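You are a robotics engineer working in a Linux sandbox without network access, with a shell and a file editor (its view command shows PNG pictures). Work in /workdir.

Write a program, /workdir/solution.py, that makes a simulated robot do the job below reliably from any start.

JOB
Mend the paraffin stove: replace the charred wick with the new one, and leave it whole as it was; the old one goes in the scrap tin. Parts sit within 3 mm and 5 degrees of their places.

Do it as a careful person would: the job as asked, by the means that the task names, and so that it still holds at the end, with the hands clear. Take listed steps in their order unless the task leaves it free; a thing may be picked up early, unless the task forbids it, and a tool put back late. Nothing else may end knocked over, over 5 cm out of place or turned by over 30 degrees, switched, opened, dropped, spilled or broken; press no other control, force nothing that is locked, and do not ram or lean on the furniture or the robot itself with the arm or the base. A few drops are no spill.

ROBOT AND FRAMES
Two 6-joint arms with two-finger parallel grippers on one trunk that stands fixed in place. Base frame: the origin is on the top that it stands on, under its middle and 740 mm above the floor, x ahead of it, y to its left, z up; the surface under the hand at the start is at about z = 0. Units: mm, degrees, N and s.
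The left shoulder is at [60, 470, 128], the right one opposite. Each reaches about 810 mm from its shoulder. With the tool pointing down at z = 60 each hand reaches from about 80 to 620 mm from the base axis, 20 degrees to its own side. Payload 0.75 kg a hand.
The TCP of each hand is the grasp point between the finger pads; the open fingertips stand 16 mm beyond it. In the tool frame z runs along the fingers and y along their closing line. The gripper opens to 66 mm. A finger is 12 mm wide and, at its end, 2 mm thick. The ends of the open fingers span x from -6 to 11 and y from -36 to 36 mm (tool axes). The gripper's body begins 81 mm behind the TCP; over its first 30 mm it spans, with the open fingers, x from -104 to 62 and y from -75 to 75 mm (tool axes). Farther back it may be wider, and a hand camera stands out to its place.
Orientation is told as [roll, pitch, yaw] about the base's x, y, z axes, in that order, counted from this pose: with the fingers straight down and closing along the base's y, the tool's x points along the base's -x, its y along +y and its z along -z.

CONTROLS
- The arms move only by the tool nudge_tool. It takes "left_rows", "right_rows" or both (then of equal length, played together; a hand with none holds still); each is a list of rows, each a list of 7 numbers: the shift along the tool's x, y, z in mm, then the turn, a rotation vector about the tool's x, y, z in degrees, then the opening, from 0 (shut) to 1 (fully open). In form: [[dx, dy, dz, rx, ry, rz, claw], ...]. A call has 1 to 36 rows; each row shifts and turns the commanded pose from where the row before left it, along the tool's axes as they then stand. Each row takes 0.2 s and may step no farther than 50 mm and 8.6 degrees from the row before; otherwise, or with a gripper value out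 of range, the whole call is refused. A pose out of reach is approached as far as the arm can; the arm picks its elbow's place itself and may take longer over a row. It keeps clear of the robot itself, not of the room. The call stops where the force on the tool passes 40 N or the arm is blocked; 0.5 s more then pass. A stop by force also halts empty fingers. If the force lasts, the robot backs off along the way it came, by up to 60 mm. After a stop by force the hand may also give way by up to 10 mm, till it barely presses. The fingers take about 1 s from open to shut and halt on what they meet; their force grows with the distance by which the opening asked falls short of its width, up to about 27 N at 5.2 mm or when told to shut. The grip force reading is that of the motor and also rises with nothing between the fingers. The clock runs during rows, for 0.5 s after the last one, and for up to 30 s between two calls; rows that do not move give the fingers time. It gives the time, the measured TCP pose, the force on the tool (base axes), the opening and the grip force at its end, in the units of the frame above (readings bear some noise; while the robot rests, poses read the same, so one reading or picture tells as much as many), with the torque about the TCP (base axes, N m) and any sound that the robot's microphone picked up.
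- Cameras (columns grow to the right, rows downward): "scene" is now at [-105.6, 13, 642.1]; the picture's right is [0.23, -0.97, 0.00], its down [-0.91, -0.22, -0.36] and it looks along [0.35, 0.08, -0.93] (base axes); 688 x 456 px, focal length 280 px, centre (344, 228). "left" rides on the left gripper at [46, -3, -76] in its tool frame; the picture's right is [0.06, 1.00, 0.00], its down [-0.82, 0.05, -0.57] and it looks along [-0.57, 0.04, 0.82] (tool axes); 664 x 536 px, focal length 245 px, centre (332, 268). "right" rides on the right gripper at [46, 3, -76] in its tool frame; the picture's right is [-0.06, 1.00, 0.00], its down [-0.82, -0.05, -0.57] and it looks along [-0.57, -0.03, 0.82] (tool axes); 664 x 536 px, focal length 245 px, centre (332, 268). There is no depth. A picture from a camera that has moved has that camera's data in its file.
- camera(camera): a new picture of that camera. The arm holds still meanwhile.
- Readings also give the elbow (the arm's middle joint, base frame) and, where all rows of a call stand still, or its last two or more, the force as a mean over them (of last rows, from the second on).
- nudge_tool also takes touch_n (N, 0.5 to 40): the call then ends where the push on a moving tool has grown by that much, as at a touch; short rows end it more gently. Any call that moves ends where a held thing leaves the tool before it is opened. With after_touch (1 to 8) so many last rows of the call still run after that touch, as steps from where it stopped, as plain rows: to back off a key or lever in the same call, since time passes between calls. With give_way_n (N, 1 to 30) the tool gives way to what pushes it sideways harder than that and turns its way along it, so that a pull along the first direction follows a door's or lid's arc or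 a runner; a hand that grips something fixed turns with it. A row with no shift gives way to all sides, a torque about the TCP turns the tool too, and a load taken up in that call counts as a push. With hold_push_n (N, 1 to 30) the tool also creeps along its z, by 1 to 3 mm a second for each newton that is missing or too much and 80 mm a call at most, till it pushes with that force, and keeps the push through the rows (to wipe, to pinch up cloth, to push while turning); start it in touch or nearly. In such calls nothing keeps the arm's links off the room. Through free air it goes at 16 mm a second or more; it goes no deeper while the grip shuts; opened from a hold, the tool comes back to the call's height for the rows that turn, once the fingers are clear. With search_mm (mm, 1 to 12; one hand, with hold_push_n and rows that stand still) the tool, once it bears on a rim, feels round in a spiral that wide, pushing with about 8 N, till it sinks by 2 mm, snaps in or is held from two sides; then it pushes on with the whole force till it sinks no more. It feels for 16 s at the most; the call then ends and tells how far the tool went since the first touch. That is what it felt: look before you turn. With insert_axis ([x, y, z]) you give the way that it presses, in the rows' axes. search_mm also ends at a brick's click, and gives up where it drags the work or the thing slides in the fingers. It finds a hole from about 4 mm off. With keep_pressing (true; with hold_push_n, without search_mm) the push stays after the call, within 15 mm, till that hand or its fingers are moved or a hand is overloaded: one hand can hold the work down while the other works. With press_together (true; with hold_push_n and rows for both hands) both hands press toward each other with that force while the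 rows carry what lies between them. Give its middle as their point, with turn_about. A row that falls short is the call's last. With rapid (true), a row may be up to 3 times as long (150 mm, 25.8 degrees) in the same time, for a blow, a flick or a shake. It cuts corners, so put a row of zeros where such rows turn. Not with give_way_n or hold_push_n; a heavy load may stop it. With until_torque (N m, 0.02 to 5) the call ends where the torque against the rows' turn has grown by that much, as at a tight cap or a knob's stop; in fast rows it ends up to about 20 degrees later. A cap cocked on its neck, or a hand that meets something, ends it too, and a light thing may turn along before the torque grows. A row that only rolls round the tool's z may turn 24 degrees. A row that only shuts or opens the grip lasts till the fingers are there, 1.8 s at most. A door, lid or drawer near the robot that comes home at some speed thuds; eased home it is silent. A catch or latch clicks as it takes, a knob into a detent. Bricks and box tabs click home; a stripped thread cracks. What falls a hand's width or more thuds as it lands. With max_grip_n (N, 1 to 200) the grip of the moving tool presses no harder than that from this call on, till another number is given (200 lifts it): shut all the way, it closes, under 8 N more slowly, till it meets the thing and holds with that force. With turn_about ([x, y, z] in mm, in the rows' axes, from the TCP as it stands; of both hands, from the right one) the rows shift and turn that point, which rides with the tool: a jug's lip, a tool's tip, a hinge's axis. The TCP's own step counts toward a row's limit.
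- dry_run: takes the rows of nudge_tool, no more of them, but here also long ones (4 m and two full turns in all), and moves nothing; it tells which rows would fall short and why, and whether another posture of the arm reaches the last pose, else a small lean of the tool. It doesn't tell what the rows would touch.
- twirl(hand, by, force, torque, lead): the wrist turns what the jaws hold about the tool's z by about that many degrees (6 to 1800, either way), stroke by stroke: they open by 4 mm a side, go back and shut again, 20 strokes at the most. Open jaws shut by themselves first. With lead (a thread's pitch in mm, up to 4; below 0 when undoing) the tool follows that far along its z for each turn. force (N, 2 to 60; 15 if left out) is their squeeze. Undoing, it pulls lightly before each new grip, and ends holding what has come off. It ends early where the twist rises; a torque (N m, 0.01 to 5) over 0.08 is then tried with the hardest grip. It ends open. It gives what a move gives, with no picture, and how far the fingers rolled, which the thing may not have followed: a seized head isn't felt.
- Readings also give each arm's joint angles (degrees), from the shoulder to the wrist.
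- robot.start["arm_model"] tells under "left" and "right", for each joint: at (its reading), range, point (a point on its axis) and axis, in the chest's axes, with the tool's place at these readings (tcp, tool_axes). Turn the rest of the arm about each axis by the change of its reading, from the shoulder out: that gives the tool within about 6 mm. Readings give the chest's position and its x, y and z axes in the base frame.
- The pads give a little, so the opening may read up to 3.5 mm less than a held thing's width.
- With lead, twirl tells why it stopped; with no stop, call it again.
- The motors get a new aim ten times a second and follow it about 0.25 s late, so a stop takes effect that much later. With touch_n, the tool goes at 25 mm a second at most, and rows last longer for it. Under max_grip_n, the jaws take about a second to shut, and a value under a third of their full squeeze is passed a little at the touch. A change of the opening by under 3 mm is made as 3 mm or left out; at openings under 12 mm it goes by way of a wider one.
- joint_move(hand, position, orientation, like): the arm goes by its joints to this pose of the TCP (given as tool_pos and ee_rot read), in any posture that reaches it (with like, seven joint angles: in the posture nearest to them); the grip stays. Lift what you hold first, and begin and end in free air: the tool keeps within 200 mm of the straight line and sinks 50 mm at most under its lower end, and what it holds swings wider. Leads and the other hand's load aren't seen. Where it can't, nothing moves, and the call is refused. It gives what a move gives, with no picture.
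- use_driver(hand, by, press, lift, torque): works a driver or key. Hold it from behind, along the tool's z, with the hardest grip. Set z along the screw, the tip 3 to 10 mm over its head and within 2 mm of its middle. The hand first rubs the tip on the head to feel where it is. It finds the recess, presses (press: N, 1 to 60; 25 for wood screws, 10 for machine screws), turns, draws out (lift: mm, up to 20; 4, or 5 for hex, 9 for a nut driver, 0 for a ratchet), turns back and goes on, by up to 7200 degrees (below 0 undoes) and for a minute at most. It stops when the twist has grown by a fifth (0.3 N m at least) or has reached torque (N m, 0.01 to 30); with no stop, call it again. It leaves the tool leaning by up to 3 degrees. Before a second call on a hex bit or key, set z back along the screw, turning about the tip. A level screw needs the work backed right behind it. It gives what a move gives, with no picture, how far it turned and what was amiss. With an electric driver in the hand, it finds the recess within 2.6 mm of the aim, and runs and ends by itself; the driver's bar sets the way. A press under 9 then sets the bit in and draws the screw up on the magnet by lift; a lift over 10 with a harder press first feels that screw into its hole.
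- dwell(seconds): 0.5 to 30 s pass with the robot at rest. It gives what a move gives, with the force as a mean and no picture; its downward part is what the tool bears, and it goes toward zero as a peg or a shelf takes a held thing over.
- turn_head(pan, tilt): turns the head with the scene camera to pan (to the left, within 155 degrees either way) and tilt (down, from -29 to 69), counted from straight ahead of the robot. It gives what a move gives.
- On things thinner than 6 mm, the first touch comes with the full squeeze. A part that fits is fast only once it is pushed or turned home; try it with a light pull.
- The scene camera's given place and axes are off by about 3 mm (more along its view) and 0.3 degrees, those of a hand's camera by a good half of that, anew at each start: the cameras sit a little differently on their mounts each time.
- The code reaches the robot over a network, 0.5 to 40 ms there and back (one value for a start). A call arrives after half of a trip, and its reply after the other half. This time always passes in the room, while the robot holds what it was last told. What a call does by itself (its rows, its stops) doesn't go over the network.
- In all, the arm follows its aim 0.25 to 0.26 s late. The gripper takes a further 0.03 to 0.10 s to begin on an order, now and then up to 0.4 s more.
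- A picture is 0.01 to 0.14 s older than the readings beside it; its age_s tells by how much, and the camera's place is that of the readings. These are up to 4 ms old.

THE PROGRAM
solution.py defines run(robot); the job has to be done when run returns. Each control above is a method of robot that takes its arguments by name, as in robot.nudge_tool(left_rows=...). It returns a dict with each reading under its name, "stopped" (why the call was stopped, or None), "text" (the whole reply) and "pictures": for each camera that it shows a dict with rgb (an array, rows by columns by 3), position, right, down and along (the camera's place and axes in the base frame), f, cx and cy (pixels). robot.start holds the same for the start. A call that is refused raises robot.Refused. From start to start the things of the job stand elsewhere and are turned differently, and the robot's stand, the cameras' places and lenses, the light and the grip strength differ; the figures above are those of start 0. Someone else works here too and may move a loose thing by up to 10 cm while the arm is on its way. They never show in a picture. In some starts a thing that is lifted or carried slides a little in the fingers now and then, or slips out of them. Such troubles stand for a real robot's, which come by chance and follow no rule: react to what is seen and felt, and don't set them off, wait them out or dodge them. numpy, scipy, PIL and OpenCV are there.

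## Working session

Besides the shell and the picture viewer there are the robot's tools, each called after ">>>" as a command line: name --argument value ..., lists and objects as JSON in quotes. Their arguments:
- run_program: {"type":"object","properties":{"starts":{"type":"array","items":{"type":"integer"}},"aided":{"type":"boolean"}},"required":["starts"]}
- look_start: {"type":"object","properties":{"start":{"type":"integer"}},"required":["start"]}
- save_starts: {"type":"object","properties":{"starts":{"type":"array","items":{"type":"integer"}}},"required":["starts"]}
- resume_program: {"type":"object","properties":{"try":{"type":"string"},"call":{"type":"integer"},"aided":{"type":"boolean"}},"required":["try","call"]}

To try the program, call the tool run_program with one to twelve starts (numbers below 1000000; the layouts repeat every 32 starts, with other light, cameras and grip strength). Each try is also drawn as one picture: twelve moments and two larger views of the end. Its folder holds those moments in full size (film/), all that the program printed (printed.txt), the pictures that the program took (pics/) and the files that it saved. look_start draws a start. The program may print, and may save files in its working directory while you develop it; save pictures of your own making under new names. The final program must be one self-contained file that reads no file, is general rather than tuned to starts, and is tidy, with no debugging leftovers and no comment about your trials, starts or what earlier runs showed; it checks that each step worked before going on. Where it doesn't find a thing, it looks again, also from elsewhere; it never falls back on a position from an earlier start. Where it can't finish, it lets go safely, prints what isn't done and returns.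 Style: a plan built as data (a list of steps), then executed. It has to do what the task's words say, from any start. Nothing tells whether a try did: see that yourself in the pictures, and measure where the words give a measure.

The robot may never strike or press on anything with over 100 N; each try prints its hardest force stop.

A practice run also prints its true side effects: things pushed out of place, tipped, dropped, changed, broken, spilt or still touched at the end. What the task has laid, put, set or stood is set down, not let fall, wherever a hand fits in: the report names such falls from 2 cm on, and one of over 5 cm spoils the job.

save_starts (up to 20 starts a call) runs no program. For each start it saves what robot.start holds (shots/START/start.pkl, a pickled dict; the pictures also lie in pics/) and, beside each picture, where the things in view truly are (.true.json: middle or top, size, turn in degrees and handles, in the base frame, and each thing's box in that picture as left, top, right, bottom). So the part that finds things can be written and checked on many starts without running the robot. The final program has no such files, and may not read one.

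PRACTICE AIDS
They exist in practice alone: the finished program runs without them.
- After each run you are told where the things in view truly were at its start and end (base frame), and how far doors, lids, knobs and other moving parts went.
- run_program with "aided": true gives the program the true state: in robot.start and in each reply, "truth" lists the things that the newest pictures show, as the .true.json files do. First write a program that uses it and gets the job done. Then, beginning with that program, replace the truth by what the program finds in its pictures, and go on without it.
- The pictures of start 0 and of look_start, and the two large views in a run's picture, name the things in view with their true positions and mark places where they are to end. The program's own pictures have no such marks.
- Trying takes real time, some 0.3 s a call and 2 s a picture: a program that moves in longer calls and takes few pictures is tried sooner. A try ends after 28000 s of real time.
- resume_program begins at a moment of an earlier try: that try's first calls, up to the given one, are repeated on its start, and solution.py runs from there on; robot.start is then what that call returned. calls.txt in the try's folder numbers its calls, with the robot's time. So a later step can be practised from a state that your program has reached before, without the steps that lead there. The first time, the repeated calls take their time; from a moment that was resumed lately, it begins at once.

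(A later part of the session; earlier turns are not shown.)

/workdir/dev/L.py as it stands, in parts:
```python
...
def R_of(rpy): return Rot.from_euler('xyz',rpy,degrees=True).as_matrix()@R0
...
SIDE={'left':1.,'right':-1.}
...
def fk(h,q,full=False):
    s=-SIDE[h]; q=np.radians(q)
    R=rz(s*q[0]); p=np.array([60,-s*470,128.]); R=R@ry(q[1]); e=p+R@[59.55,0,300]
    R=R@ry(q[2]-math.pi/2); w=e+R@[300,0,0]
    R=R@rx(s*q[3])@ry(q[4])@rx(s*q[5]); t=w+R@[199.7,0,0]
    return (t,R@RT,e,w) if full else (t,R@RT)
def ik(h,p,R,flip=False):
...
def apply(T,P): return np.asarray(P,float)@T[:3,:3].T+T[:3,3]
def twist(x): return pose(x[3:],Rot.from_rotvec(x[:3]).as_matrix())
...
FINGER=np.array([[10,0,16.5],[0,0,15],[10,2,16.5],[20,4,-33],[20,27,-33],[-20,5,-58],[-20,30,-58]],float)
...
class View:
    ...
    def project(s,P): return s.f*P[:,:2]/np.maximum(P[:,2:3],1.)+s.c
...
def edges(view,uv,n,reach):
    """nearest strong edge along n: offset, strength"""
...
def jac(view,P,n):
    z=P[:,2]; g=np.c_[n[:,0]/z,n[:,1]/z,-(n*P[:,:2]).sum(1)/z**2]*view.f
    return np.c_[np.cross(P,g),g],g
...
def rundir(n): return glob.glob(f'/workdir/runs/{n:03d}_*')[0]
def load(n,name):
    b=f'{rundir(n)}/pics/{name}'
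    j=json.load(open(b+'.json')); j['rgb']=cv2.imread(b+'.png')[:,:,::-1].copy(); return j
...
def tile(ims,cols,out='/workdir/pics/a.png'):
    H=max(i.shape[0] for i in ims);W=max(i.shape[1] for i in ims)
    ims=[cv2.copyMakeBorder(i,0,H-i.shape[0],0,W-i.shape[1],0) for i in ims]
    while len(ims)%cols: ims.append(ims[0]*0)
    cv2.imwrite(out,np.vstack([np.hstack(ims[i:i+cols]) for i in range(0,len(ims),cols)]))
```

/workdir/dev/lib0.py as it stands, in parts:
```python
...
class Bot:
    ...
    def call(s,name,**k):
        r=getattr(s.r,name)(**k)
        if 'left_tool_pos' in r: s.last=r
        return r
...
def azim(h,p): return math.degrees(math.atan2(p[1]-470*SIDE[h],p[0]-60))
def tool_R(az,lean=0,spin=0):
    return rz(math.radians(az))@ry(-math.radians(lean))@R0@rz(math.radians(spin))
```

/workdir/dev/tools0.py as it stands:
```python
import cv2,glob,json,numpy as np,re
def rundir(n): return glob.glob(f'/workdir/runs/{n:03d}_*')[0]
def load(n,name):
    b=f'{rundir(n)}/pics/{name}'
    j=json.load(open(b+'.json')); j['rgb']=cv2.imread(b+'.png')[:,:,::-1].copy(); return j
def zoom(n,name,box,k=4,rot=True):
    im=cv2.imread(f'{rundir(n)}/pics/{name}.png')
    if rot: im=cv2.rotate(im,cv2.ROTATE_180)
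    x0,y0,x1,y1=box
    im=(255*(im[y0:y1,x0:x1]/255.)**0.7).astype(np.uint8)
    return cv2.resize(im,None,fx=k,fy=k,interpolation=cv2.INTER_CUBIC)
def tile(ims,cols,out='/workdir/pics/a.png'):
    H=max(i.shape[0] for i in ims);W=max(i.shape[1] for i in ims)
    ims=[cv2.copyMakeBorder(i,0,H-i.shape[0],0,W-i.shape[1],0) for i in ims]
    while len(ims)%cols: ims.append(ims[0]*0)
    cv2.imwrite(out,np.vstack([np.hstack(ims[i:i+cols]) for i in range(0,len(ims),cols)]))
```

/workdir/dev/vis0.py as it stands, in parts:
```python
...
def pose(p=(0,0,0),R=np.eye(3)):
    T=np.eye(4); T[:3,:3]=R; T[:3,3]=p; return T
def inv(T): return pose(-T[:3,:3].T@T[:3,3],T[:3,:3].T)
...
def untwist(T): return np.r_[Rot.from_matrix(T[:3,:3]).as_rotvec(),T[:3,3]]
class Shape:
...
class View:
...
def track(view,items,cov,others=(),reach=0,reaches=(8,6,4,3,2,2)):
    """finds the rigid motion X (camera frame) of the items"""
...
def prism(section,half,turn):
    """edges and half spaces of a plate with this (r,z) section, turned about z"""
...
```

View /workdir/pics/a.png

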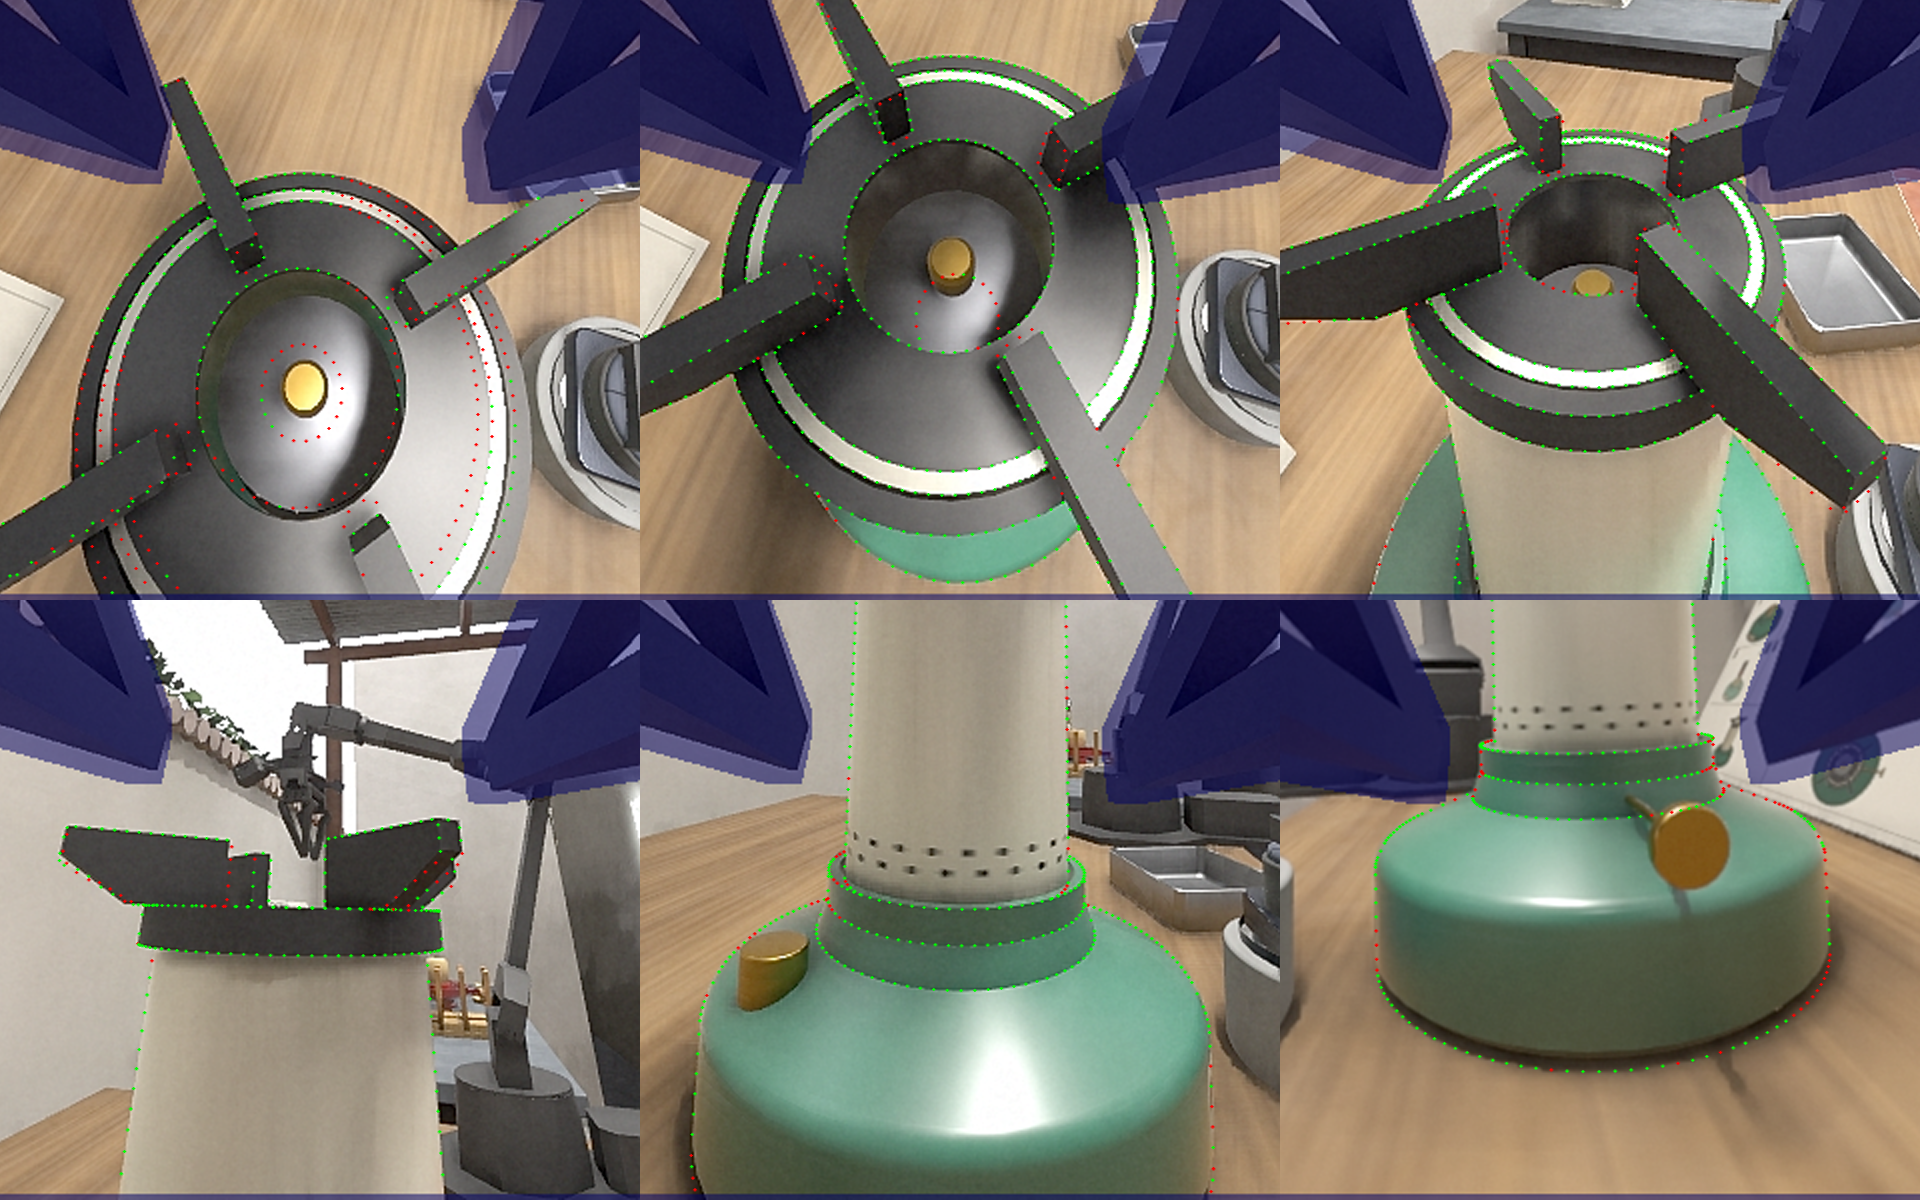

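```bash
cd /workdir && cat > dev/geo0.py <<'E'
TANK=Shape([(0,0,-1),(98,0,-1),(100,3,-1),(100,38.4,0),(98.5,42.6,0),(95.7,45.3,0),(60,60,1),(56,72,1),(56,84,1),(52,84,1),(52,72,1),(19,72,1),(19,116,1),(0,116,-1)])
DRUM=Shape([(45,0,-1),(49.2,0,1),(49.2,172,1),(45.8,172,1),(25.85,172,1),(25.85,170,-1),(45,170,-1),(45,0,-1)])
def support(half=4,sec=((30,12),(62,12),(85,26),(85,34),(30,34))):
    fins=[prism(sec,half,45+90*i) for i in range(4)]
    return Shape([(50.2,0,-1),(54.9,0,1),(54.9,12,1),(50.2,12,-1),(50.2,0,-1)],sum((f[0] for f in fins),[]),[f[1] for f in fins])
SUPPORT=support()
E
cat dev/lib0.py dev/vis0.py dev/geo0.py dev/tools0.py > dev/L.py; cat > dev/t3.py <<'E'
from ba import *
np.set_printoptions(precision=2,suppress=True,linewidth=200)
S=pose([170,50,0]); L=pickle.load(open(rundir(7)+'/log.pkl','rb'))
for l in L:
    if 'pic' not in l: continue
    tool=pose(l['p'],R_of(l['rot'])); v=View(l['pic'],tool,l['gap']); Ti=inv(v.T)
    items=[(TANK,Ti@S),(DRUM,Ti@S@pose([0,0,72])),(SUPPORT,Ti@S@pose([0,0,232]))]
    X,sc,C,n=track(v,items,np.diag([.03**2]*3+[6**2]*3),reach=30)
    E=v.T@inv(X); true=E@inv(v.mount); h=l['h']
    print(h,l['tag'],round(sc,2),'%.2f'%l['qc'][0],true[:3,3]-l['p'],np.degrees(untwist(E@Ti)[:3]),ik(h,true[:3,3],true[:3,:3])-ik(h,l['p'],tool[:3,:3]),v.mount[:3,3])
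E
cd dev && python3 t3.py
```

```text
left gap 0.7 75.32 [-0.81 -3.24  8.39] [-1.51 -2.65 -0.79] [ 5.78  0.05 -0.39 -6.94 -1.33  4.7 ] [ 46.87  -2.3  -77.08]
left gap 0.71 75.32 [-1.27 -3.43  8.39] [-1.5  -2.67 -0.68] [ 7.39  0.09 -0.4  -8.82 -1.15  6.65] [ 46.91  -2.29 -77.13]
left gap 0.71 75.32 [-0.85 -3.4   8.19] [-1.48 -2.66 -0.74] [ 6.15  0.09 -0.38 -7.41 -1.34  5.19] [ 46.83  -2.28 -77.3 ]
left gap 0.71 75.32 [-0.57 -3.35  8.16] [-1.47 -2.64 -0.81] [ 5.17  0.08 -0.38 -6.21 -1.5   3.97] [ 46.88  -2.35 -77.26]
left gap 0.7 75.32 [-0.68 -3.36  8.1 ] [-1.49 -2.69 -0.76] [ 5.88  0.05 -0.34 -7.07 -1.53  4.83] [ 46.81  -2.49 -77.3 ]
left  0.85 75.32 [-0.82 -5.39  4.26] [-1.4  -2.09 -1.81] [ 1.18 -0.13 -0.16 -1.33 -1.59 -0.9 ] [ 46.82  -2.48 -76.98]
left sweep 0.85 75.32 [-0.46 -6.35  3.83] [-1.2  -2.05 -1.8 ] [ 1.16  0.17 -0.38 -1.34 -1.46 -0.91] [ 46.96  -2.58 -77.39]
left sweep 0.85 76.32 [-0.51 -6.13  3.79] [-1.26 -2.05 -1.79] [ 1.19  0.13 -0.36 -1.39 -1.45 -0.88] [ 47.1   -2.38 -77.22]
left sweep 0.84 77.32 [-0.88 -6.49  3.41] [-1.41 -1.94 -1.79] [ 1.25  0.14 -0.3  -1.31 -1.59 -0.83] [ 46.7   -2.5  -77.45]
left sweep 0.84 76.57 [-0.79 -5.98  3.66] [-1.36 -1.99 -1.79] [ 1.24  0.06 -0.29 -1.34 -1.51 -0.85] [ 46.84  -2.18 -77.14]
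left sweep 0.86 75.57 [-0.39 -6.23  4.03] [-1.25 -2.03 -1.79] [ 1.14  0.15 -0.4  -1.32 -1.44 -0.93] [ 47.09  -2.61 -77.17]
left sweep 0.86 74.57 [-0.51 -6.26  4.04] [-1.15 -2.07 -1.81] [ 1.16  0.16 -0.4  -1.35 -1.41 -0.91] [ 46.86  -2.48 -77.34]
left sweep 0.86 73.57 [-0.48 -5.72  4.29] [-1.05 -2.11 -1.79] [ 1.12  0.08 -0.36 -1.35 -1.34 -0.92] [ 46.62  -2.66 -77.06]
left sweep 0.86 73.82 [-0.68 -6.23  4.32] [-1.07 -2.09 -1.8 ] [ 1.17  0.15 -0.42 -1.36 -1.36 -0.88] [ 46.91  -2.39 -76.98]
left sweep 0.86 74.82 [-0.26 -6.08  4.15] [-1.14 -2.07 -1.75] [ 1.09  0.15 -0.41 -1.33 -1.39 -0.93] [ 47.    -2.84 -77.06]
right gap 0.67 78.06 [ 5.12 -3.56 -4.63] [-2.11 -1.36  0.07] [-1.25  0.18 -0.19  0.36  1.74 -2.5 ] [ 47.11   3.76 -76.14]
right gap 0.67 78.06 [ 4.79 -3.56 -4.78] [-2.07 -1.36  0.04] [-1.05  0.15 -0.13  0.05  1.71 -2.13] [ 47.52   3.63 -76.24]
right gap 0.67 78.06 [ 4.1  -3.36 -4.64] [-2.06 -1.36 -0.17] [-0.46  0.16 -0.16 -0.97  1.73 -0.93] [ 47.5    3.76 -76.22]
right gap 0.68 78.06 [ 3.28 -3.65 -4.72] [-2.02 -1.39 -0.42] [ 0.24  0.05 -0.05 -2.18  1.73  0.44] [ 47.33   3.88 -76.33]
right gap 0.68 78.06 [ 4.5  -3.99 -4.57] [-2.01 -1.41 -0.02] [-0.88  0.02 -0.08 -0.26  1.72 -1.8 ] [ 47.51   3.91 -76.05]
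right  0.76 78.06 [ 7.57 -8.04 -0.38] [-1.82 -1.07  0.75] [-0.98 -0.2  -0.11 -0.63  1.83 -2.03] [ 47.31   3.67 -76.2 ]
right sweep 0.77 78.06 [ 7.92 -6.9  -0.47] [-2.15 -1.06  0.77] [-0.96  0.23 -0.65 -0.69  2.26 -2.05] [ 47.39   3.8  -76.21]
right sweep 0.76 79.06 [ 8.57 -7.06 -0.26] [-2.05 -1.12  0.72] [-1.03  0.16 -0.57 -0.75  2.19 -2.03] [ 47.21   3.81 -76.03]
right sweep 0.75 80.06 [ 7.92 -7.56 -0.21] [-1.94 -1.27  0.76] [-0.87 -0.05 -0.32 -0.93  2.07 -1.87] [ 47.42   3.68 -76.04]
right sweep 0.74 79.31 [ 7.65 -7.76 -0.39] [-2.   -1.18  0.75] [-0.88 -0.06 -0.29 -0.84  2.11 -1.88] [ 47.33   3.65 -76.09]
right sweep 0.75 78.31 [ 7.57 -7.36 -0.68] [-2.07 -1.08  0.79] [-0.91  0.07 -0.41 -0.72  2.13 -1.98] [ 47.6    3.61 -76.57]
right sweep 0.75 77.31 [ 7.06 -7.62 -0.51] [-2.07 -0.94  0.78] [-0.91  0.01 -0.37 -0.57  2.1  -2.03] [ 47.36   3.8  -76.24]
right sweep 0.74 76.31 [ 7.21 -7.85 -0.46] [-2.12 -1.06  0.69] [-0.86 -0.   -0.38 -0.74  2.11 -1.93] [ 47.17   3.75 -75.92]
right sweep 0.75 76.56 [ 7.4  -7.46 -0.55] [-2.1  -1.08  0.61] [-0.85  0.05 -0.42 -0.77  2.06 -1.86] [ 47.17   3.47 -76.2 ]
right sweep 0.75 77.56 [ 7.81 -7.29 -0.43] [-2.15 -1.08  0.68] [-0.9   0.14 -0.54 -0.78  2.18 -1.93] [ 47.44   4.03 -76.17]
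```

```bash
cd /workdir && cat > dev/t4.py <<'E'
from L import *
np.set_printoptions(precision=2,suppress=True,linewidth=200)
ims=[]
for s in range(12):
    d=pickle.load(open(f'/workdir/shots/{s}/start.pkl','rb'))
    for h in SIDE:
        v=View(d['pictures'][h],pose(d[h+'_tool_pos'],R_of(d[h+'_ee_rot'])),66)
        if s<8: print(s,h,v.mount[:3,3],v.mount[:3,2]*100,v.mount[:3,0]*100)
        for sg in (-1,1):
            uv=v.project(apply(inv(v.mount),FINGER[:2]*[1,sg,1]+[0,33*sg,0]))
            c=np.round(uv.mean(0)).astype(int); im=(255*(v.rgb[c[1]-25:c[1]+25,c[0]-20:c[0]+20,::-1]/255.)**.5).astype(np.uint8)
            im=cv2.resize(im,None,fx=5,fy=5,interpolation=cv2.INTER_CUBIC)
            for u in uv: cv2.circle(im,tuple(np.round((u-c+[20.5,25.5])*5).astype(int)),2,(0,0,255),-1)
            ims.append(im)
tile(ims[:32],8)
E
cd dev && python3 t4.py
```

```text
0 left [ 46.77  -2.64 -77.32] [-57.34   3.49  81.85] [ 6.06 99.82 -0.01]
0 right [ 47.54   3.63 -76.42] [-57.32  -3.43  81.87] [-5.93 99.82  0.03]
1 left [ 46.95  -2.59 -77.04] [-57.27   3.61  81.9 ] [ 6.22 99.81 -0.05]
1 right [ 47.34   3.72 -76.23] [-57.38  -3.32  81.83] [-5.74 99.84  0.03]
2 left [ 47.05  -2.37 -77.24] [-57.37   3.51  81.83] [ 6.08 99.81 -0.02]
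2 right [ 47.22   3.63 -76.14] [-57.36  -3.4   81.85] [-5.85 99.83  0.04]
3 left [ 46.77  -2.8  -77.06] [-57.38   3.43  81.83] [ 5.87 99.83 -0.07]
3 right [ 47.52   3.71 -76.23] [-57.36  -3.56  81.83] [-6.17 99.81  0.01]
4 left [ 46.91  -2.83 -77.02] [-57.34   3.8   81.84] [ 6.12 99.81 -0.34]
4 right [ 47.02   4.03 -76.14] [-57.45  -3.16  81.79] [-5.9  99.83 -0.28]
5 left [ 46.81  -2.35 -77.04] [-57.34   3.42  81.85] [ 6.   99.82  0.04]
5 right [ 47.29   4.06 -76.21] [-57.28  -3.46  81.9 ] [-5.94 99.82  0.06]
6 left [ 46.85  -2.43 -77.34] [-57.35   3.35  81.86] [ 5.99 99.82  0.1 ]
6 right [ 47.43   3.75 -76.13] [-57.3   -3.42  81.88] [-5.84 99.83  0.09]
7 left [ 46.84  -2.33 -77.14] [-57.2    3.41  81.95] [ 5.97 99.82  0.01]
7 right [ 47.52   3.58 -76.12] [-57.29  -3.45  81.89] [-6.01 99.82 -0.  ]
```

View /workdir/pics/a.png

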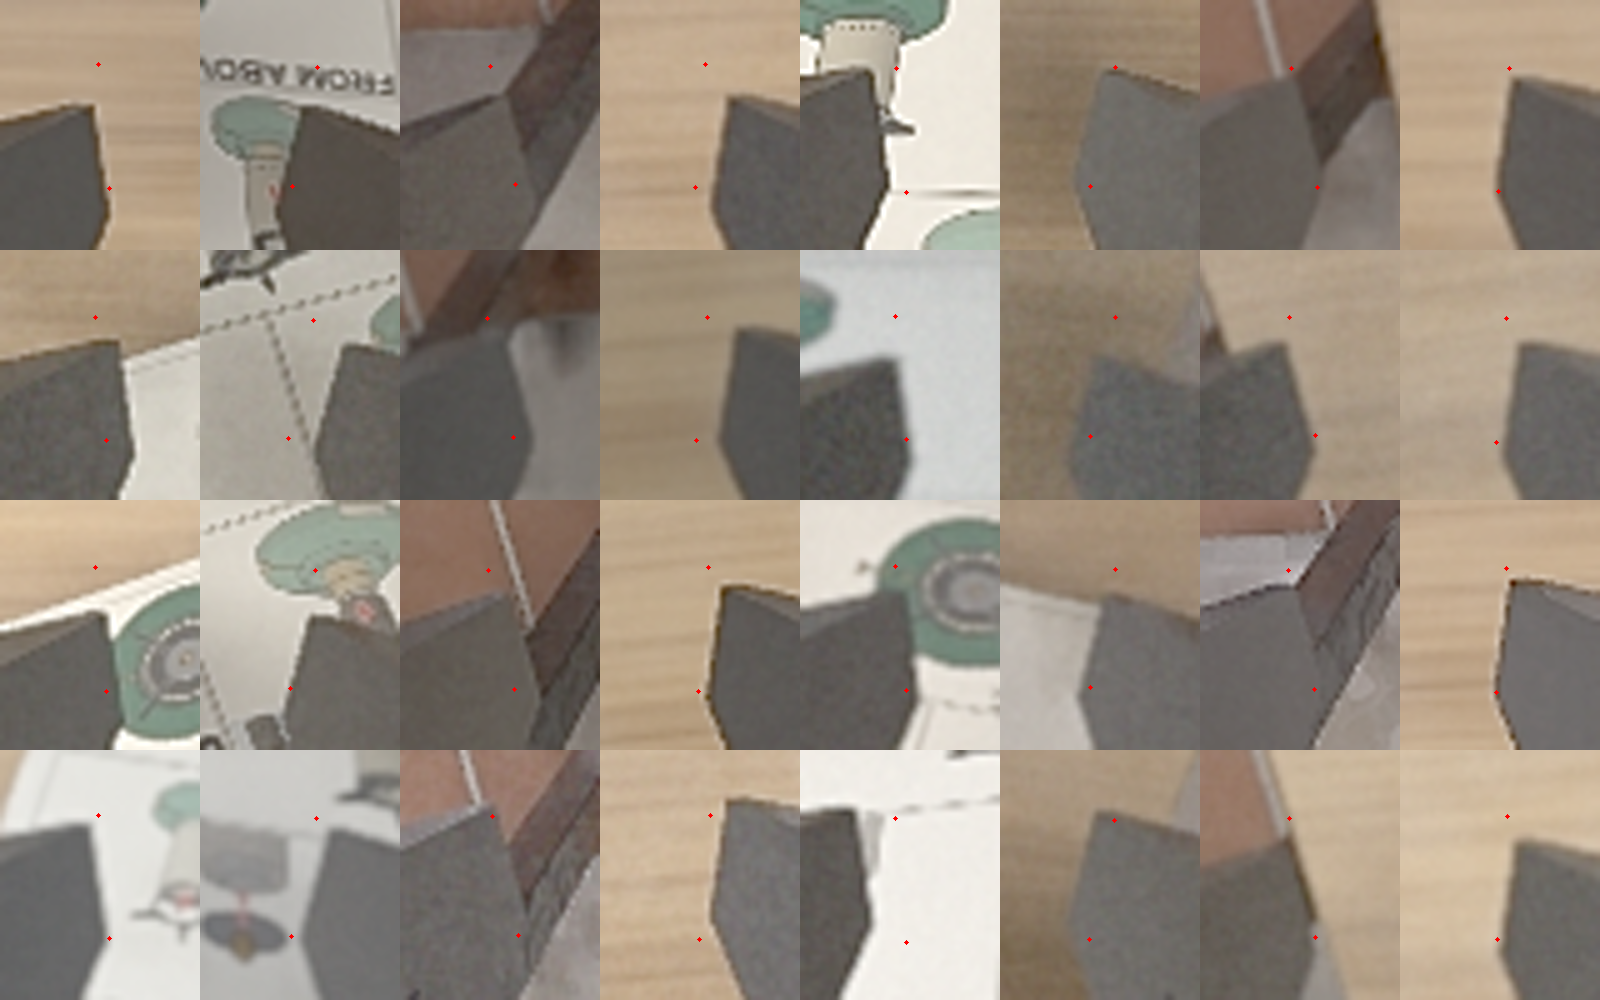

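```bash
cd /workdir && cat > dev/t5.py <<'E'
from L import *
np.set_printoptions(precision=2,suppress=True,linewidth=200)
MOUNT={h:pose(p,Rot.from_matrix(np.array([[.06*sg,.9982,0],[-.8175,.049*sg,-.574],[-.5733,.0345*sg,.8186]]).T).as_matrix()) for h,sg,p in (('left',1,[46.9,-2.5,-77.15]),('right',-1,[47.35,3.75,-76.17]))}
obs=[]
for s in range(32):
    d=pickle.load(open(f'/workdir/shots/{s}/start.pkl','rb'))
    for h in SIDE: obs.append((View(d['pictures'][h]),h,66.,(s,h)))
for l in pickle.load(open(rundir(7)+'/log.pkl','rb')):
    if l['tag']=='gap' and l['gap']>10: obs.append((View(l['pic']),l['h'],l['gap'],(1,l['h'])))
keys=sorted({o[3] for o in obs})
Q=np.array([[8.3,0,15.5],[-.8,0,14.],[-20,4.5,-50],[17,20,-22]],float); Q0=Q.copy()
LN=[(0,1,np.linspace(.2,.8,6)),(1,2,np.linspace(.05,.95,30)),(0,3,np.linspace(.05,.9,24))]
X={k:np.zeros(6) for k in keys}
def pts(Q,x,v,h,g):
    T=twist(x)@inv(MOUNT[h]); P=[];D=[]
    for sg in (-1,1):
        q=(Q+[0,g/2,0])*[1,sg,1]
        for i,j,t in LN: P.append(q[i]+t[:,None]*(q[j]-q[i])); D.append(np.tile(q[j]-q[i],(len(t),1)))
    P=np.vstack(P);D=np.vstack(D); uv=v.project(apply(T,P)); d=v.project(apply(T,P+D*.001))-uv; d/=np.linalg.norm(d,axis=1)[:,None]
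    return uv,np.c_[-d[:,1],d[:,0]],apply(T,P)
for rc in (14,12,10,8,6,4,3,2,2):
    n=12+6*len(keys); Js=[];ds=[];ws=[]
    for v,h,g,k in obs:
        uv,nn,P=pts(Q,X[k],v,h,g); d,e=edges(v,uv,nn,rc); J=np.zeros((len(d),n)); i=12+6*keys.index(k); J[:,i:i+6]=jac(v,P,nn)[0]
        for m in range(12):
            q=Q.copy(); q.flat[m]+=.01; J[:,m]=((pts(q,X[k],v,h,g)[0]-uv)*nn).sum(1)/.01
        Js.append(J);ds.append(d);ws.append(e**2/(e**2+9))
    J=np.vstack(Js);d=np.concatenate(ds);w0=np.concatenate(ws)
    sq=np.full(12,3.); sq[[1,4]]=.3; sq[[8,11]]=.01
    W=1/np.r_[sq,np.tile([.003]*3+[1.5]*3,len(keys))]**2; x0=np.r_[(Q-Q0).ravel(),np.concatenate([X[k] for k in keys])]; x=np.zeros(n)
    for _ in range(5):
        w=w0/(1+((d-J@x)/(.4*rc))**2)**2/max(.8,.3*rc)**2
        x=np.linalg.solve(J.T@(J*w[:,None])+np.diag(W),J.T@(w*d)-W*x0)
    Q+=x[:12].reshape(4,3)
    for i,k in enumerate(keys): X[k]+=x[12+6*i:18+6*i]
    print(rc,np.mean(w0*np.exp(-.5*((d-J@x)/.7)**2)))
print(Q)
for h in SIDE:
    A=np.array([X[k] for k in keys if k[1]==h]); A[:,:3]*=57.3; print(h,A.mean(0),A.std(0))
ims=[]
for v,h,g,k in obs[:2]+obs[-3:-1]:
    im=(255*(v.rgb[:,:,::-1]/255.)**.6).astype(np.uint8); im=cv2.resize(im,None,fx=2,fy=2)
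    for u in pts(Q,X[k],v,h,g)[0]: cv2.circle(im,tuple(np.round((u+.5)*2-.5).astype(int)),1,(0,0,255),-1)
    ims.append(im[360:950,200:1150])
tile(ims,2)
E
cd dev && python3 t5.py
```

```text
14 0.8324369303326704
12 0.8935702824491724
10 0.907838097539052
8 0.9211716853092567
6 0.9317194847760165
4 0.93982707666253
3 0.9437735803193681
2 0.9448357282699403
2 0.9449354531225119
[[  8.9    0.37  16.41]
 [ -1.1    0.08  15.72]
 [-24.69   6.58 -50.  ]
 [ 16.1   18.99 -22.  ]]
left [ 0.02 -0.11  0.    0.3   0.31  0.21] [0.06 0.06 0.09 0.92 1.03 2.02]
right [-0.01  0.09  0.03  0.54 -0.3  -0.17] [0.06 0.06 0.1  0.79 1.03 2.13]
```

View /workdir/pics/a.png

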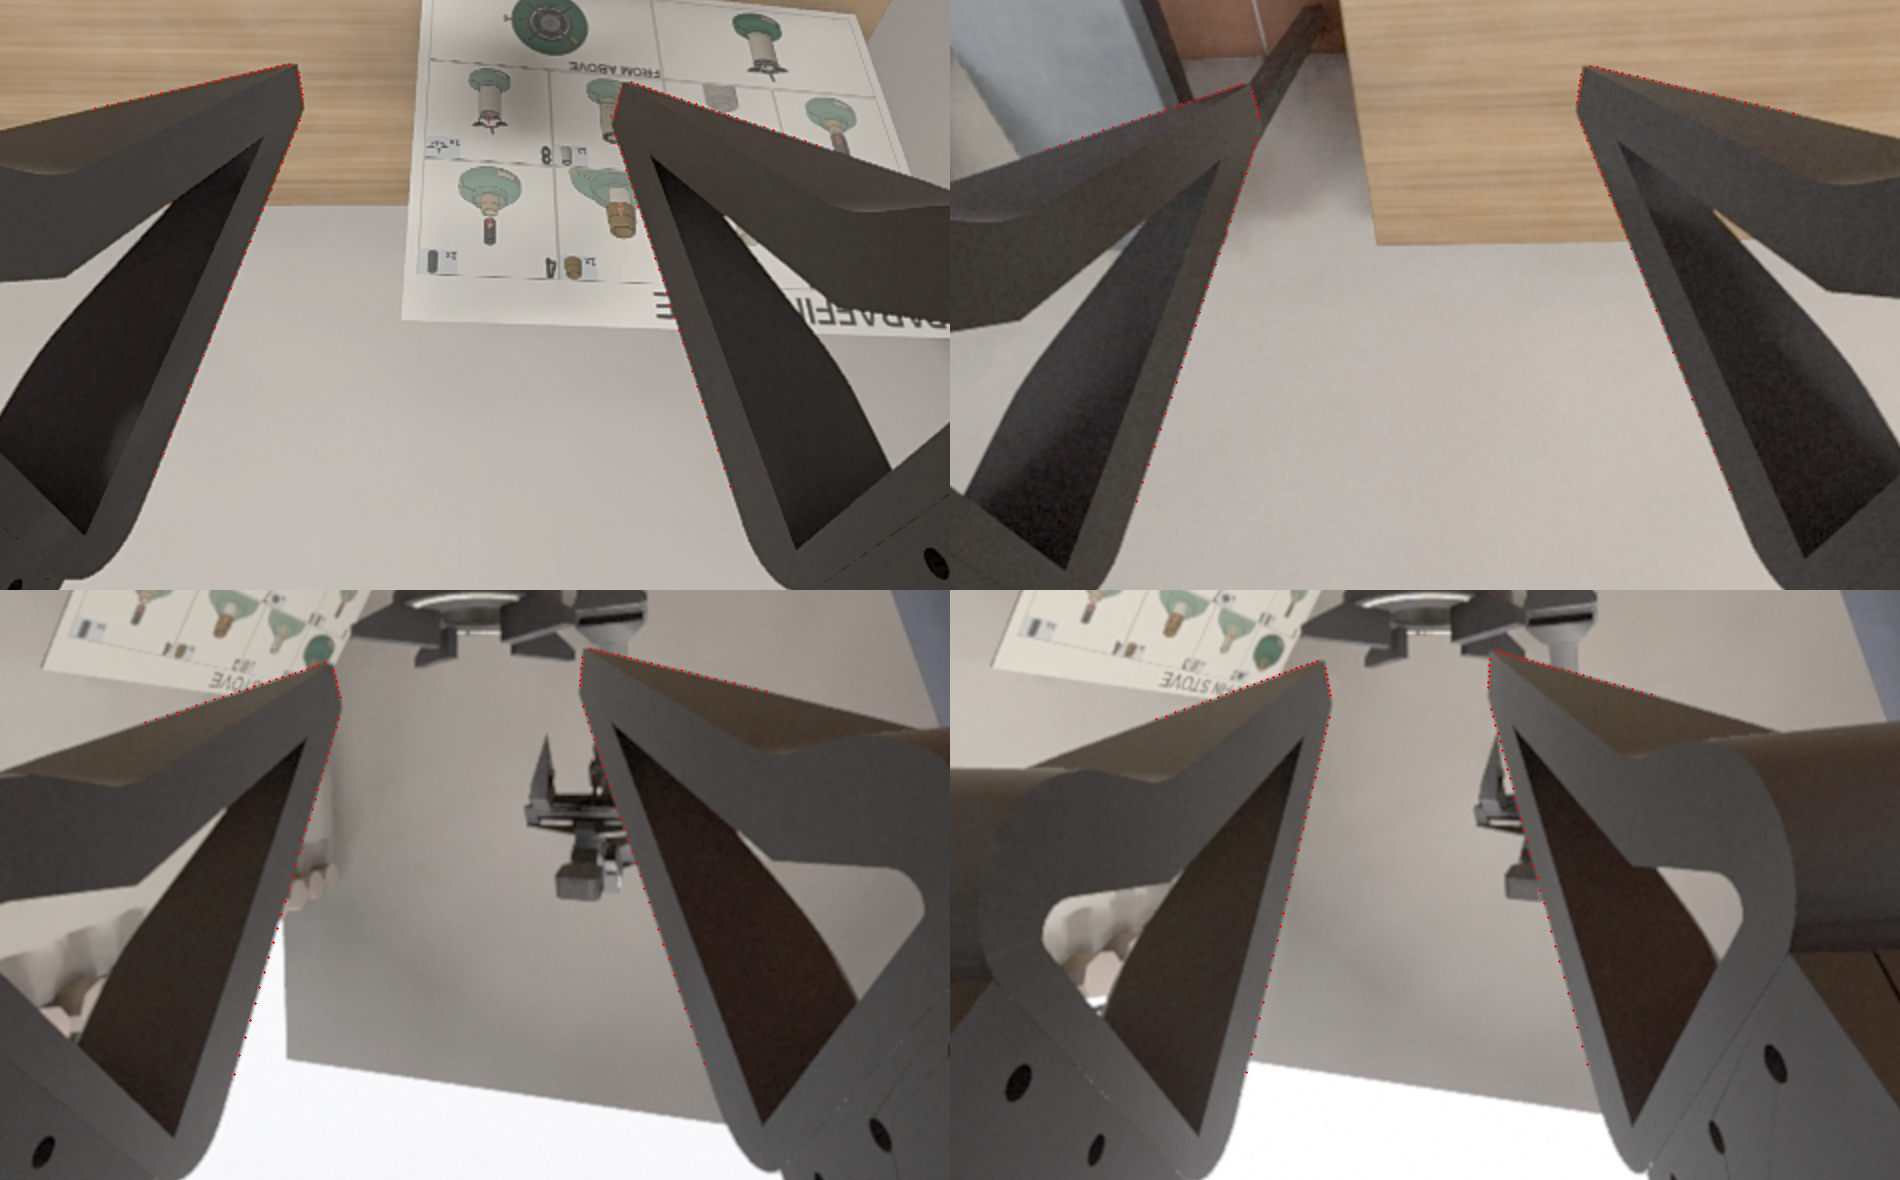

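```bash
cd /workdir && cat > dev/t6.py <<'E'
from L import *
np.set_printoptions(precision=2,suppress=True,linewidth=200)
L=pickle.load(open(rundir(7)+'/log.pkl','rb'))
def Jac(h,q):
    p,R=fk(h,q); J=np.zeros((6,6))
    for j in range(6):
        d=np.zeros(6); d[j]=.01; p2,R2=fk(h,q+d); J[:3,j]=(p2-p)/1000/np.radians(.01); J[3:,j]=Rot.from_matrix(R2@R.T).as_rotvec()/np.radians(.01)
    return J
for h in SIDE:
  rows=[(l['qc'],l['q'],Jac(h,l['q']).T@np.r_[l['F'],l['T']]) for l in L if l['h']==h and l['tag'] in('sweep','step')]
  C,Q,T=map(np.array,zip(*rows))
  for j in range(6):
    e=C[:,j]-Q[:,j]; k=np.polyfit(e,T[:,j],1); print(h,j,'lag',e.min().round(2),e.max().round(2),'tau',T[:,j].min().round(2),T[:,j].max().round(2),'k',k,'res',np.std(T[:,j]-np.polyval(k,e)).round(3))
  if h=='right':
    for c,q,t in rows[:28]: print('%5.2f'%(c-C[0])[0],(q-C[0])*[1,-1,1,1,1,1],t)
E
cd dev && python3 t6.py
```

```text
left 0 lag -0.83 -0.23 tau -0.34 0.41 k [-0.33 -0.18] res 0.15
left 1 lag -1.05 0.2 tau -0.56 1.23 k [1.13 0.76] res 0.265
left 2 lag -1.1 0.3 tau -3.32 3.31 k [-5.56 -2.21] res 0.989
left 3 lag 0.3 1.25 tau -0.3 0.31 k [-0.33  0.28] res 0.128
left 4 lag -0.79 0.31 tau -2.23 2.05 k [-4.15 -0.79] res 1.249
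left 5 lag -0.75 0.1 tau -0.1 0.07 k [-0.07 -0.02] res 0.037
right 0 lag -0.79 -0.04 tau -0.55 0.38 k [-0.42 -0.2 ] res 0.219
right 1 lag -1.39 0.31 tau -0.59 1.2 k [0.65 0.82] res 0.355
right 2 lag -1.05 0.35 tau -3.49 3.56 k [-6.61 -2.18] res 1.392
right 3 lag 0.45 1.35 tau -0.31 0.29 k [-0.34  0.31] res 0.132
right 4 lag -0.85 0.45 tau -2.77 2.41 k [-4.74 -0.69] res 1.371
right 5 lag -0.6 0.2 tau -0.07 0.09 k [-0.07 -0.01] res 0.037
 0.00 [ 0.14 -0.09  0.85 -0.7  -0.15 -0.2 ] [-0.16  0.97  2.91 -0.    1.52  0.  ]
 0.25 [ 0.54 -0.09  0.85 -0.7  -0.15  0.3 ] [-0.11 -0.01 -0.47 -0.01 -0.47 -0.02]
 0.50 [ 0.64 -0.09  0.85 -0.4   0.45  0.5 ] [-0.06  0.36  0.86 -0.1   0.2  -0.04]
 0.75 [ 1.14 -0.09  0.85 -0.4   0.45  1.  ] [-0.39 -0.14 -2.4  -0.14 -1.88  0.02]
 1.00 [ 1.24 -0.09  0.85 -0.1   1.25  1.3 ] [-0.11  0.26 -0.72 -0.17 -0.89 -0.05]
 1.25 [ 1.74  0.01  1.15 -0.1   1.25  1.8 ] [ 0.1   0.06 -2.95  0.01 -2.21 -0.01]
 1.50 [1.74 0.21 1.55 0.6  1.25 1.6 ] [-0.41 -0.07 -3.24 -0.24 -2.41  0.  ]
 1.75 [2.24 0.41 1.65 0.6  1.65 2.1 ] [-0.34  0.02 -3.44 -0.08 -2.77  0.01]
 2.00 [2.34 0.71 1.85 1.   2.15 2.3 ] [-0.15  0.29 -2.42 -0.12 -2.15 -0.03]
 2.00 [2.34 0.71 1.85 1.   2.15 2.3 ] [-0.24  0.34 -2.18 -0.18 -2.03 -0.06]
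 1.75 [2.34 0.71 1.85 0.9  2.15 2.3 ] [ 0.36  0.17 -2.17  0.29 -1.58  0.06]
 1.50 [2.14 0.71 1.85 0.9  1.85 1.9 ] [ 0.38  0.28 -0.86  0.21 -0.52  0.04]
 1.25 [2.04 0.71 1.85 0.5  1.55 1.7 ] [-0.09  0.78  0.11  0.03 -0.04  0.05]
 1.00 [1.54 0.71 1.85 0.5  1.35 1.2 ] [ 0.13  1.1   2.31  0.05  1.39 -0.02]
 0.75 [ 1.44  0.61  1.35 -0.2   1.05  1.1 ] [-0.08  0.73  3.07  0.07  2.04  0.04]
 0.50 [ 1.04  0.21  1.05 -0.2   1.05  0.7 ] [-0.12  0.75  3.08 -0.07  2.13  0.01]
 0.25 [ 0.74  0.01  0.75 -0.3   0.65  0.4 ] [-0.14  0.82  3.25  0.02  2.24  0.02]
 0.00 [ 0.64 -0.19  0.65 -0.7   0.35  0.1 ] [-0.34  0.89  3.24 -0.01  2.21  0.09]
-0.25 [ 0.34 -0.39  0.35 -0.8   0.15 -0.  ] [0.37 0.88 2.93 0.28 1.95 0.04]
-0.50 [ 0.04 -0.59  0.15 -1.2  -0.15 -0.3 ] [0.16 0.89 3.3  0.2  2.29 0.03]
-0.75 [-0.16 -0.89 -0.15 -1.8  -0.35 -0.4 ] [0.06 1.2  3.3  0.18 2.1  0.03]
-1.00 [-0.46 -1.09 -0.35 -1.8  -0.55 -0.7 ] [ 0.02  0.92  3.39  0.05  2.33 -0.03]
-1.25 [-0.66 -1.39 -0.55 -1.8  -0.95 -1.  ] [0.08 0.63 3.21 0.06 2.22 0.01]
-1.50 [-0.76 -1.59 -0.65 -2.1  -1.35 -1.3 ] [-0.02  1.11  3.34  0.17  2.18  0.06]
-1.75 [-1.26 -1.79 -1.05 -2.2  -1.35 -1.5 ] [-0.03  1.15  3.54  0.1   2.3  -0.  ]
-2.00 [-1.46 -1.99 -1.25 -2.5  -1.75 -2.  ] [0.11 0.67 3.1  0.13 2.19 0.02]
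-2.00 [-1.56 -1.99 -1.25 -2.5  -1.75 -2.  ] [0.03 0.96 3.56 0.14 2.41 0.01]
-1.75 [-1.56 -1.99 -1.25 -2.5  -1.75 -1.4 ] [-0.33  0.64  2.03 -0.06  0.99  0.02]
```

```bash
cd /workdir && cat dev/lib0.py > solution.py; cat >> solution.py <<'E'
def run(robot):
    b=Bot(robot)
    S=np.array([170,50.]); log=[]
    cmd={h:b.pose(h) for h in SIDE}
    def path(h,poses,tag=''):
        rows=[]
        for p,R in poses: rows+=b.rows(*cmd[h],p,R,1.); cmd[h]=(p,R)
        r=b.call('nudge_tool',**{h+'_rows':rows})
        log.append(dict(h=h,tag=tag,qc=ik(h,p,R),q=np.delete(r[h+'_joint angles'],2),p=r[h+'_tool_pos'],rot=r[h+'_ee_rot'],pc=p,Rc=R,F=r[h+'_contact_force'],T=r[h+'_torque'],t=r['time']))
    h='left'
    a=azim(h,S); u=np.array([math.cos(math.radians(a)),math.sin(math.radians(a))])
    p=np.r_[S-100*u,320]; R=tool_R(a,25); path(h,[(p,R)]); q0=ik(h,p,R)
    for j in range(6):
        for d in list(np.arange(1,15)*.1)+list(1.4-np.arange(1,15)*.1):
            q=q0.copy(); q[j]+=d; path(h,[fk(h,q)],'j%d'%j)
    rng=np.random.default_rng(0); D=np.array([.25,.45,.35,.2,.2,.15])*[1,-1,1,1,1,1]
    for k,amps in enumerate([(0,),(1.5,-1.25,1,-.75,.5,0),(2,-1.7,1.4,-1.2,1,-.8,.6,0)]):
      for i in range(10):
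        q=ik(h,p+rng.normal(0,3,3),R)
        path(h,[fk(h,q+D*x) for x in amps for _ in range(2)],'d%d'%k)
    pickle.dump(log,open('log.pkl','wb'))
E
```

```text
(no output)
```

>>> run_program --starts '[1]' --aided true

```text
start 1: the program ran to its end; ended at 204 s after 199 calls; force stops 0; side effects: none; picture: runs/008_start1/film.png
truly, at the start (base frame, mm): new wick middle [156.0, 242.0, 26.0], turned 136.0 degrees; flame spreader middle [170.0, 50.0, 204.0], turned -90.0 degrees; stove drum middle [170.0, 50.0, 158.0], turned -90.0 degrees; pan support middle [170.0, 50.0, 249.0], turned -90.0 degrees; stove scrap top [29.0, -195.0, 4.0], turned -68.0 degrees; leaflet middle [463.0, 246.0, 133.0], turned -91.0 degrees
truly, at the end (base frame, mm): new wick middle [156.0, 242.0, 26.0], turned 136.0 degrees; flame spreader middle [170.0, 50.0, 204.0], turned -90.0 degrees; stove drum middle [170.0, 50.0, 158.0], turned -90.0 degrees; pan support middle [170.0, 50.0, 249.0], turned -90.0 degrees; stove scrap top [29.0, -195.0, 4.0], turned -68.0 degrees; paraffin stove middle [170.0, 41.0, 58.0], turned -90.0 degrees; leaflet middle [463.0, 246.0, 133.0], turned -91.0 degrees
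```

```bash
cd /workdir && cat > dev/t7.py <<'E'
from L import *
np.set_printoptions(precision=1,suppress=True,linewidth=220)
L=pickle.load(open(rundir(8)+'/log.pkl','rb'))
for j in range(6):
    A=[l for l in L if l['tag']=='j%d'%j]; Q=np.array([l['q'] for l in A]); print(j,Q[:,j]-L[0]['qc'][j],'others',np.ptp(Q,axis=0))
np.set_printoptions(precision=2)
for k in range(3):
    A=[l for l in L if l['tag']=='d%d'%k]; e=np.array([np.r_[l['p']-l['pc'],np.degrees(Rot.from_matrix(R_of(l['rot'])@l['Rc'].T).as_rotvec())] for l in A]); print(k,e.mean(0),e.std(0),np.std([l['q']-l['qc'] for l in A],axis=0))
E
cd dev && python3 t7.py
```

```text
0 [0.4 0.5 0.8 1.  1.1 1.1 1.3 1.4 1.6 1.6 1.7 1.8 2.  2.1 2.2 2.1 2.  1.7 1.6 1.7 1.7 1.5 1.5 1.3 1.3 0.9 0.9 0.6] others [1.8 0.2 0.5 0.4 0.  0.5]
1 [0.2 0.2 0.2 0.3 0.5 0.6 0.6 0.8 0.9 1.  1.  1.3 1.4 1.4 1.4 1.4 1.4 1.4 1.4 1.4 1.4 1.4 1.4 1.4 1.4 1.2 1.2 1. ] others [0.1 1.2 0.3 0.1 0.5 0.1]
2 [0.3 0.3 0.4 0.5 0.8 1.  1.  1.3 1.3 1.3 1.5 1.5 1.5 1.6 1.6 1.6 1.6 1.6 1.6 1.6 1.5 1.3 1.2 1.2 0.9 0.7 0.7 0.7] others [0.2 0.5 1.3 0.2 0.5 0.6]
3 [-0.9 -1.  -1.  -0.4 -0.4 -0.4 -0.4  0.   0.   0.   0.3  0.3  0.3  0.5  0.5  0.5  0.5  0.5  0.5  0.  -0.1 -0.1 -0.1 -0.1 -0.7 -0.7 -0.7 -0.7] others [0.5 0.  0.1 1.5 0.3 0.7]
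4 [0.1 0.1 0.1 0.1 0.1 0.1 1.  1.  1.  1.  1.  1.  1.  1.5 1.5 1.5 1.5 1.5 1.5 1.5 0.8 0.8 0.8 0.8 0.8 0.8 0.7 0.7] others [0.1 0.  0.2 0.3 1.4 0.2]
5 [0.3 0.3 0.6 0.6 0.6 0.6 0.6 0.9 1.  1.  1.  1.3 1.3 1.3 1.3 1.3 1.3 1.3 1.3 1.3 1.3 0.9 0.9 0.9 0.9 0.9 0.5 0.5] others [0.1 0.  0.  0.3 0.6 1. ]
0 [-0.37 -0.35 -5.71  1.23 -0.44  0.09] [0.8  1.44 1.2  0.11 0.11 0.07] [0.22 0.32 0.41 0.2  0.22 0.23]
1 [-0.2  -0.65 -5.49  1.08 -0.39  0.03] [0.51 0.49 0.75 0.19 0.05 0.09] [0.13 0.09 0.15 0.15 0.16 0.16]
2 [-0.54 -0.91 -5.46  1.11 -0.43  0.07] [0.63 0.56 0.82 0.08 0.03 0.07] [0.14 0.15 0.21 0.09 0.14 0.18]
```

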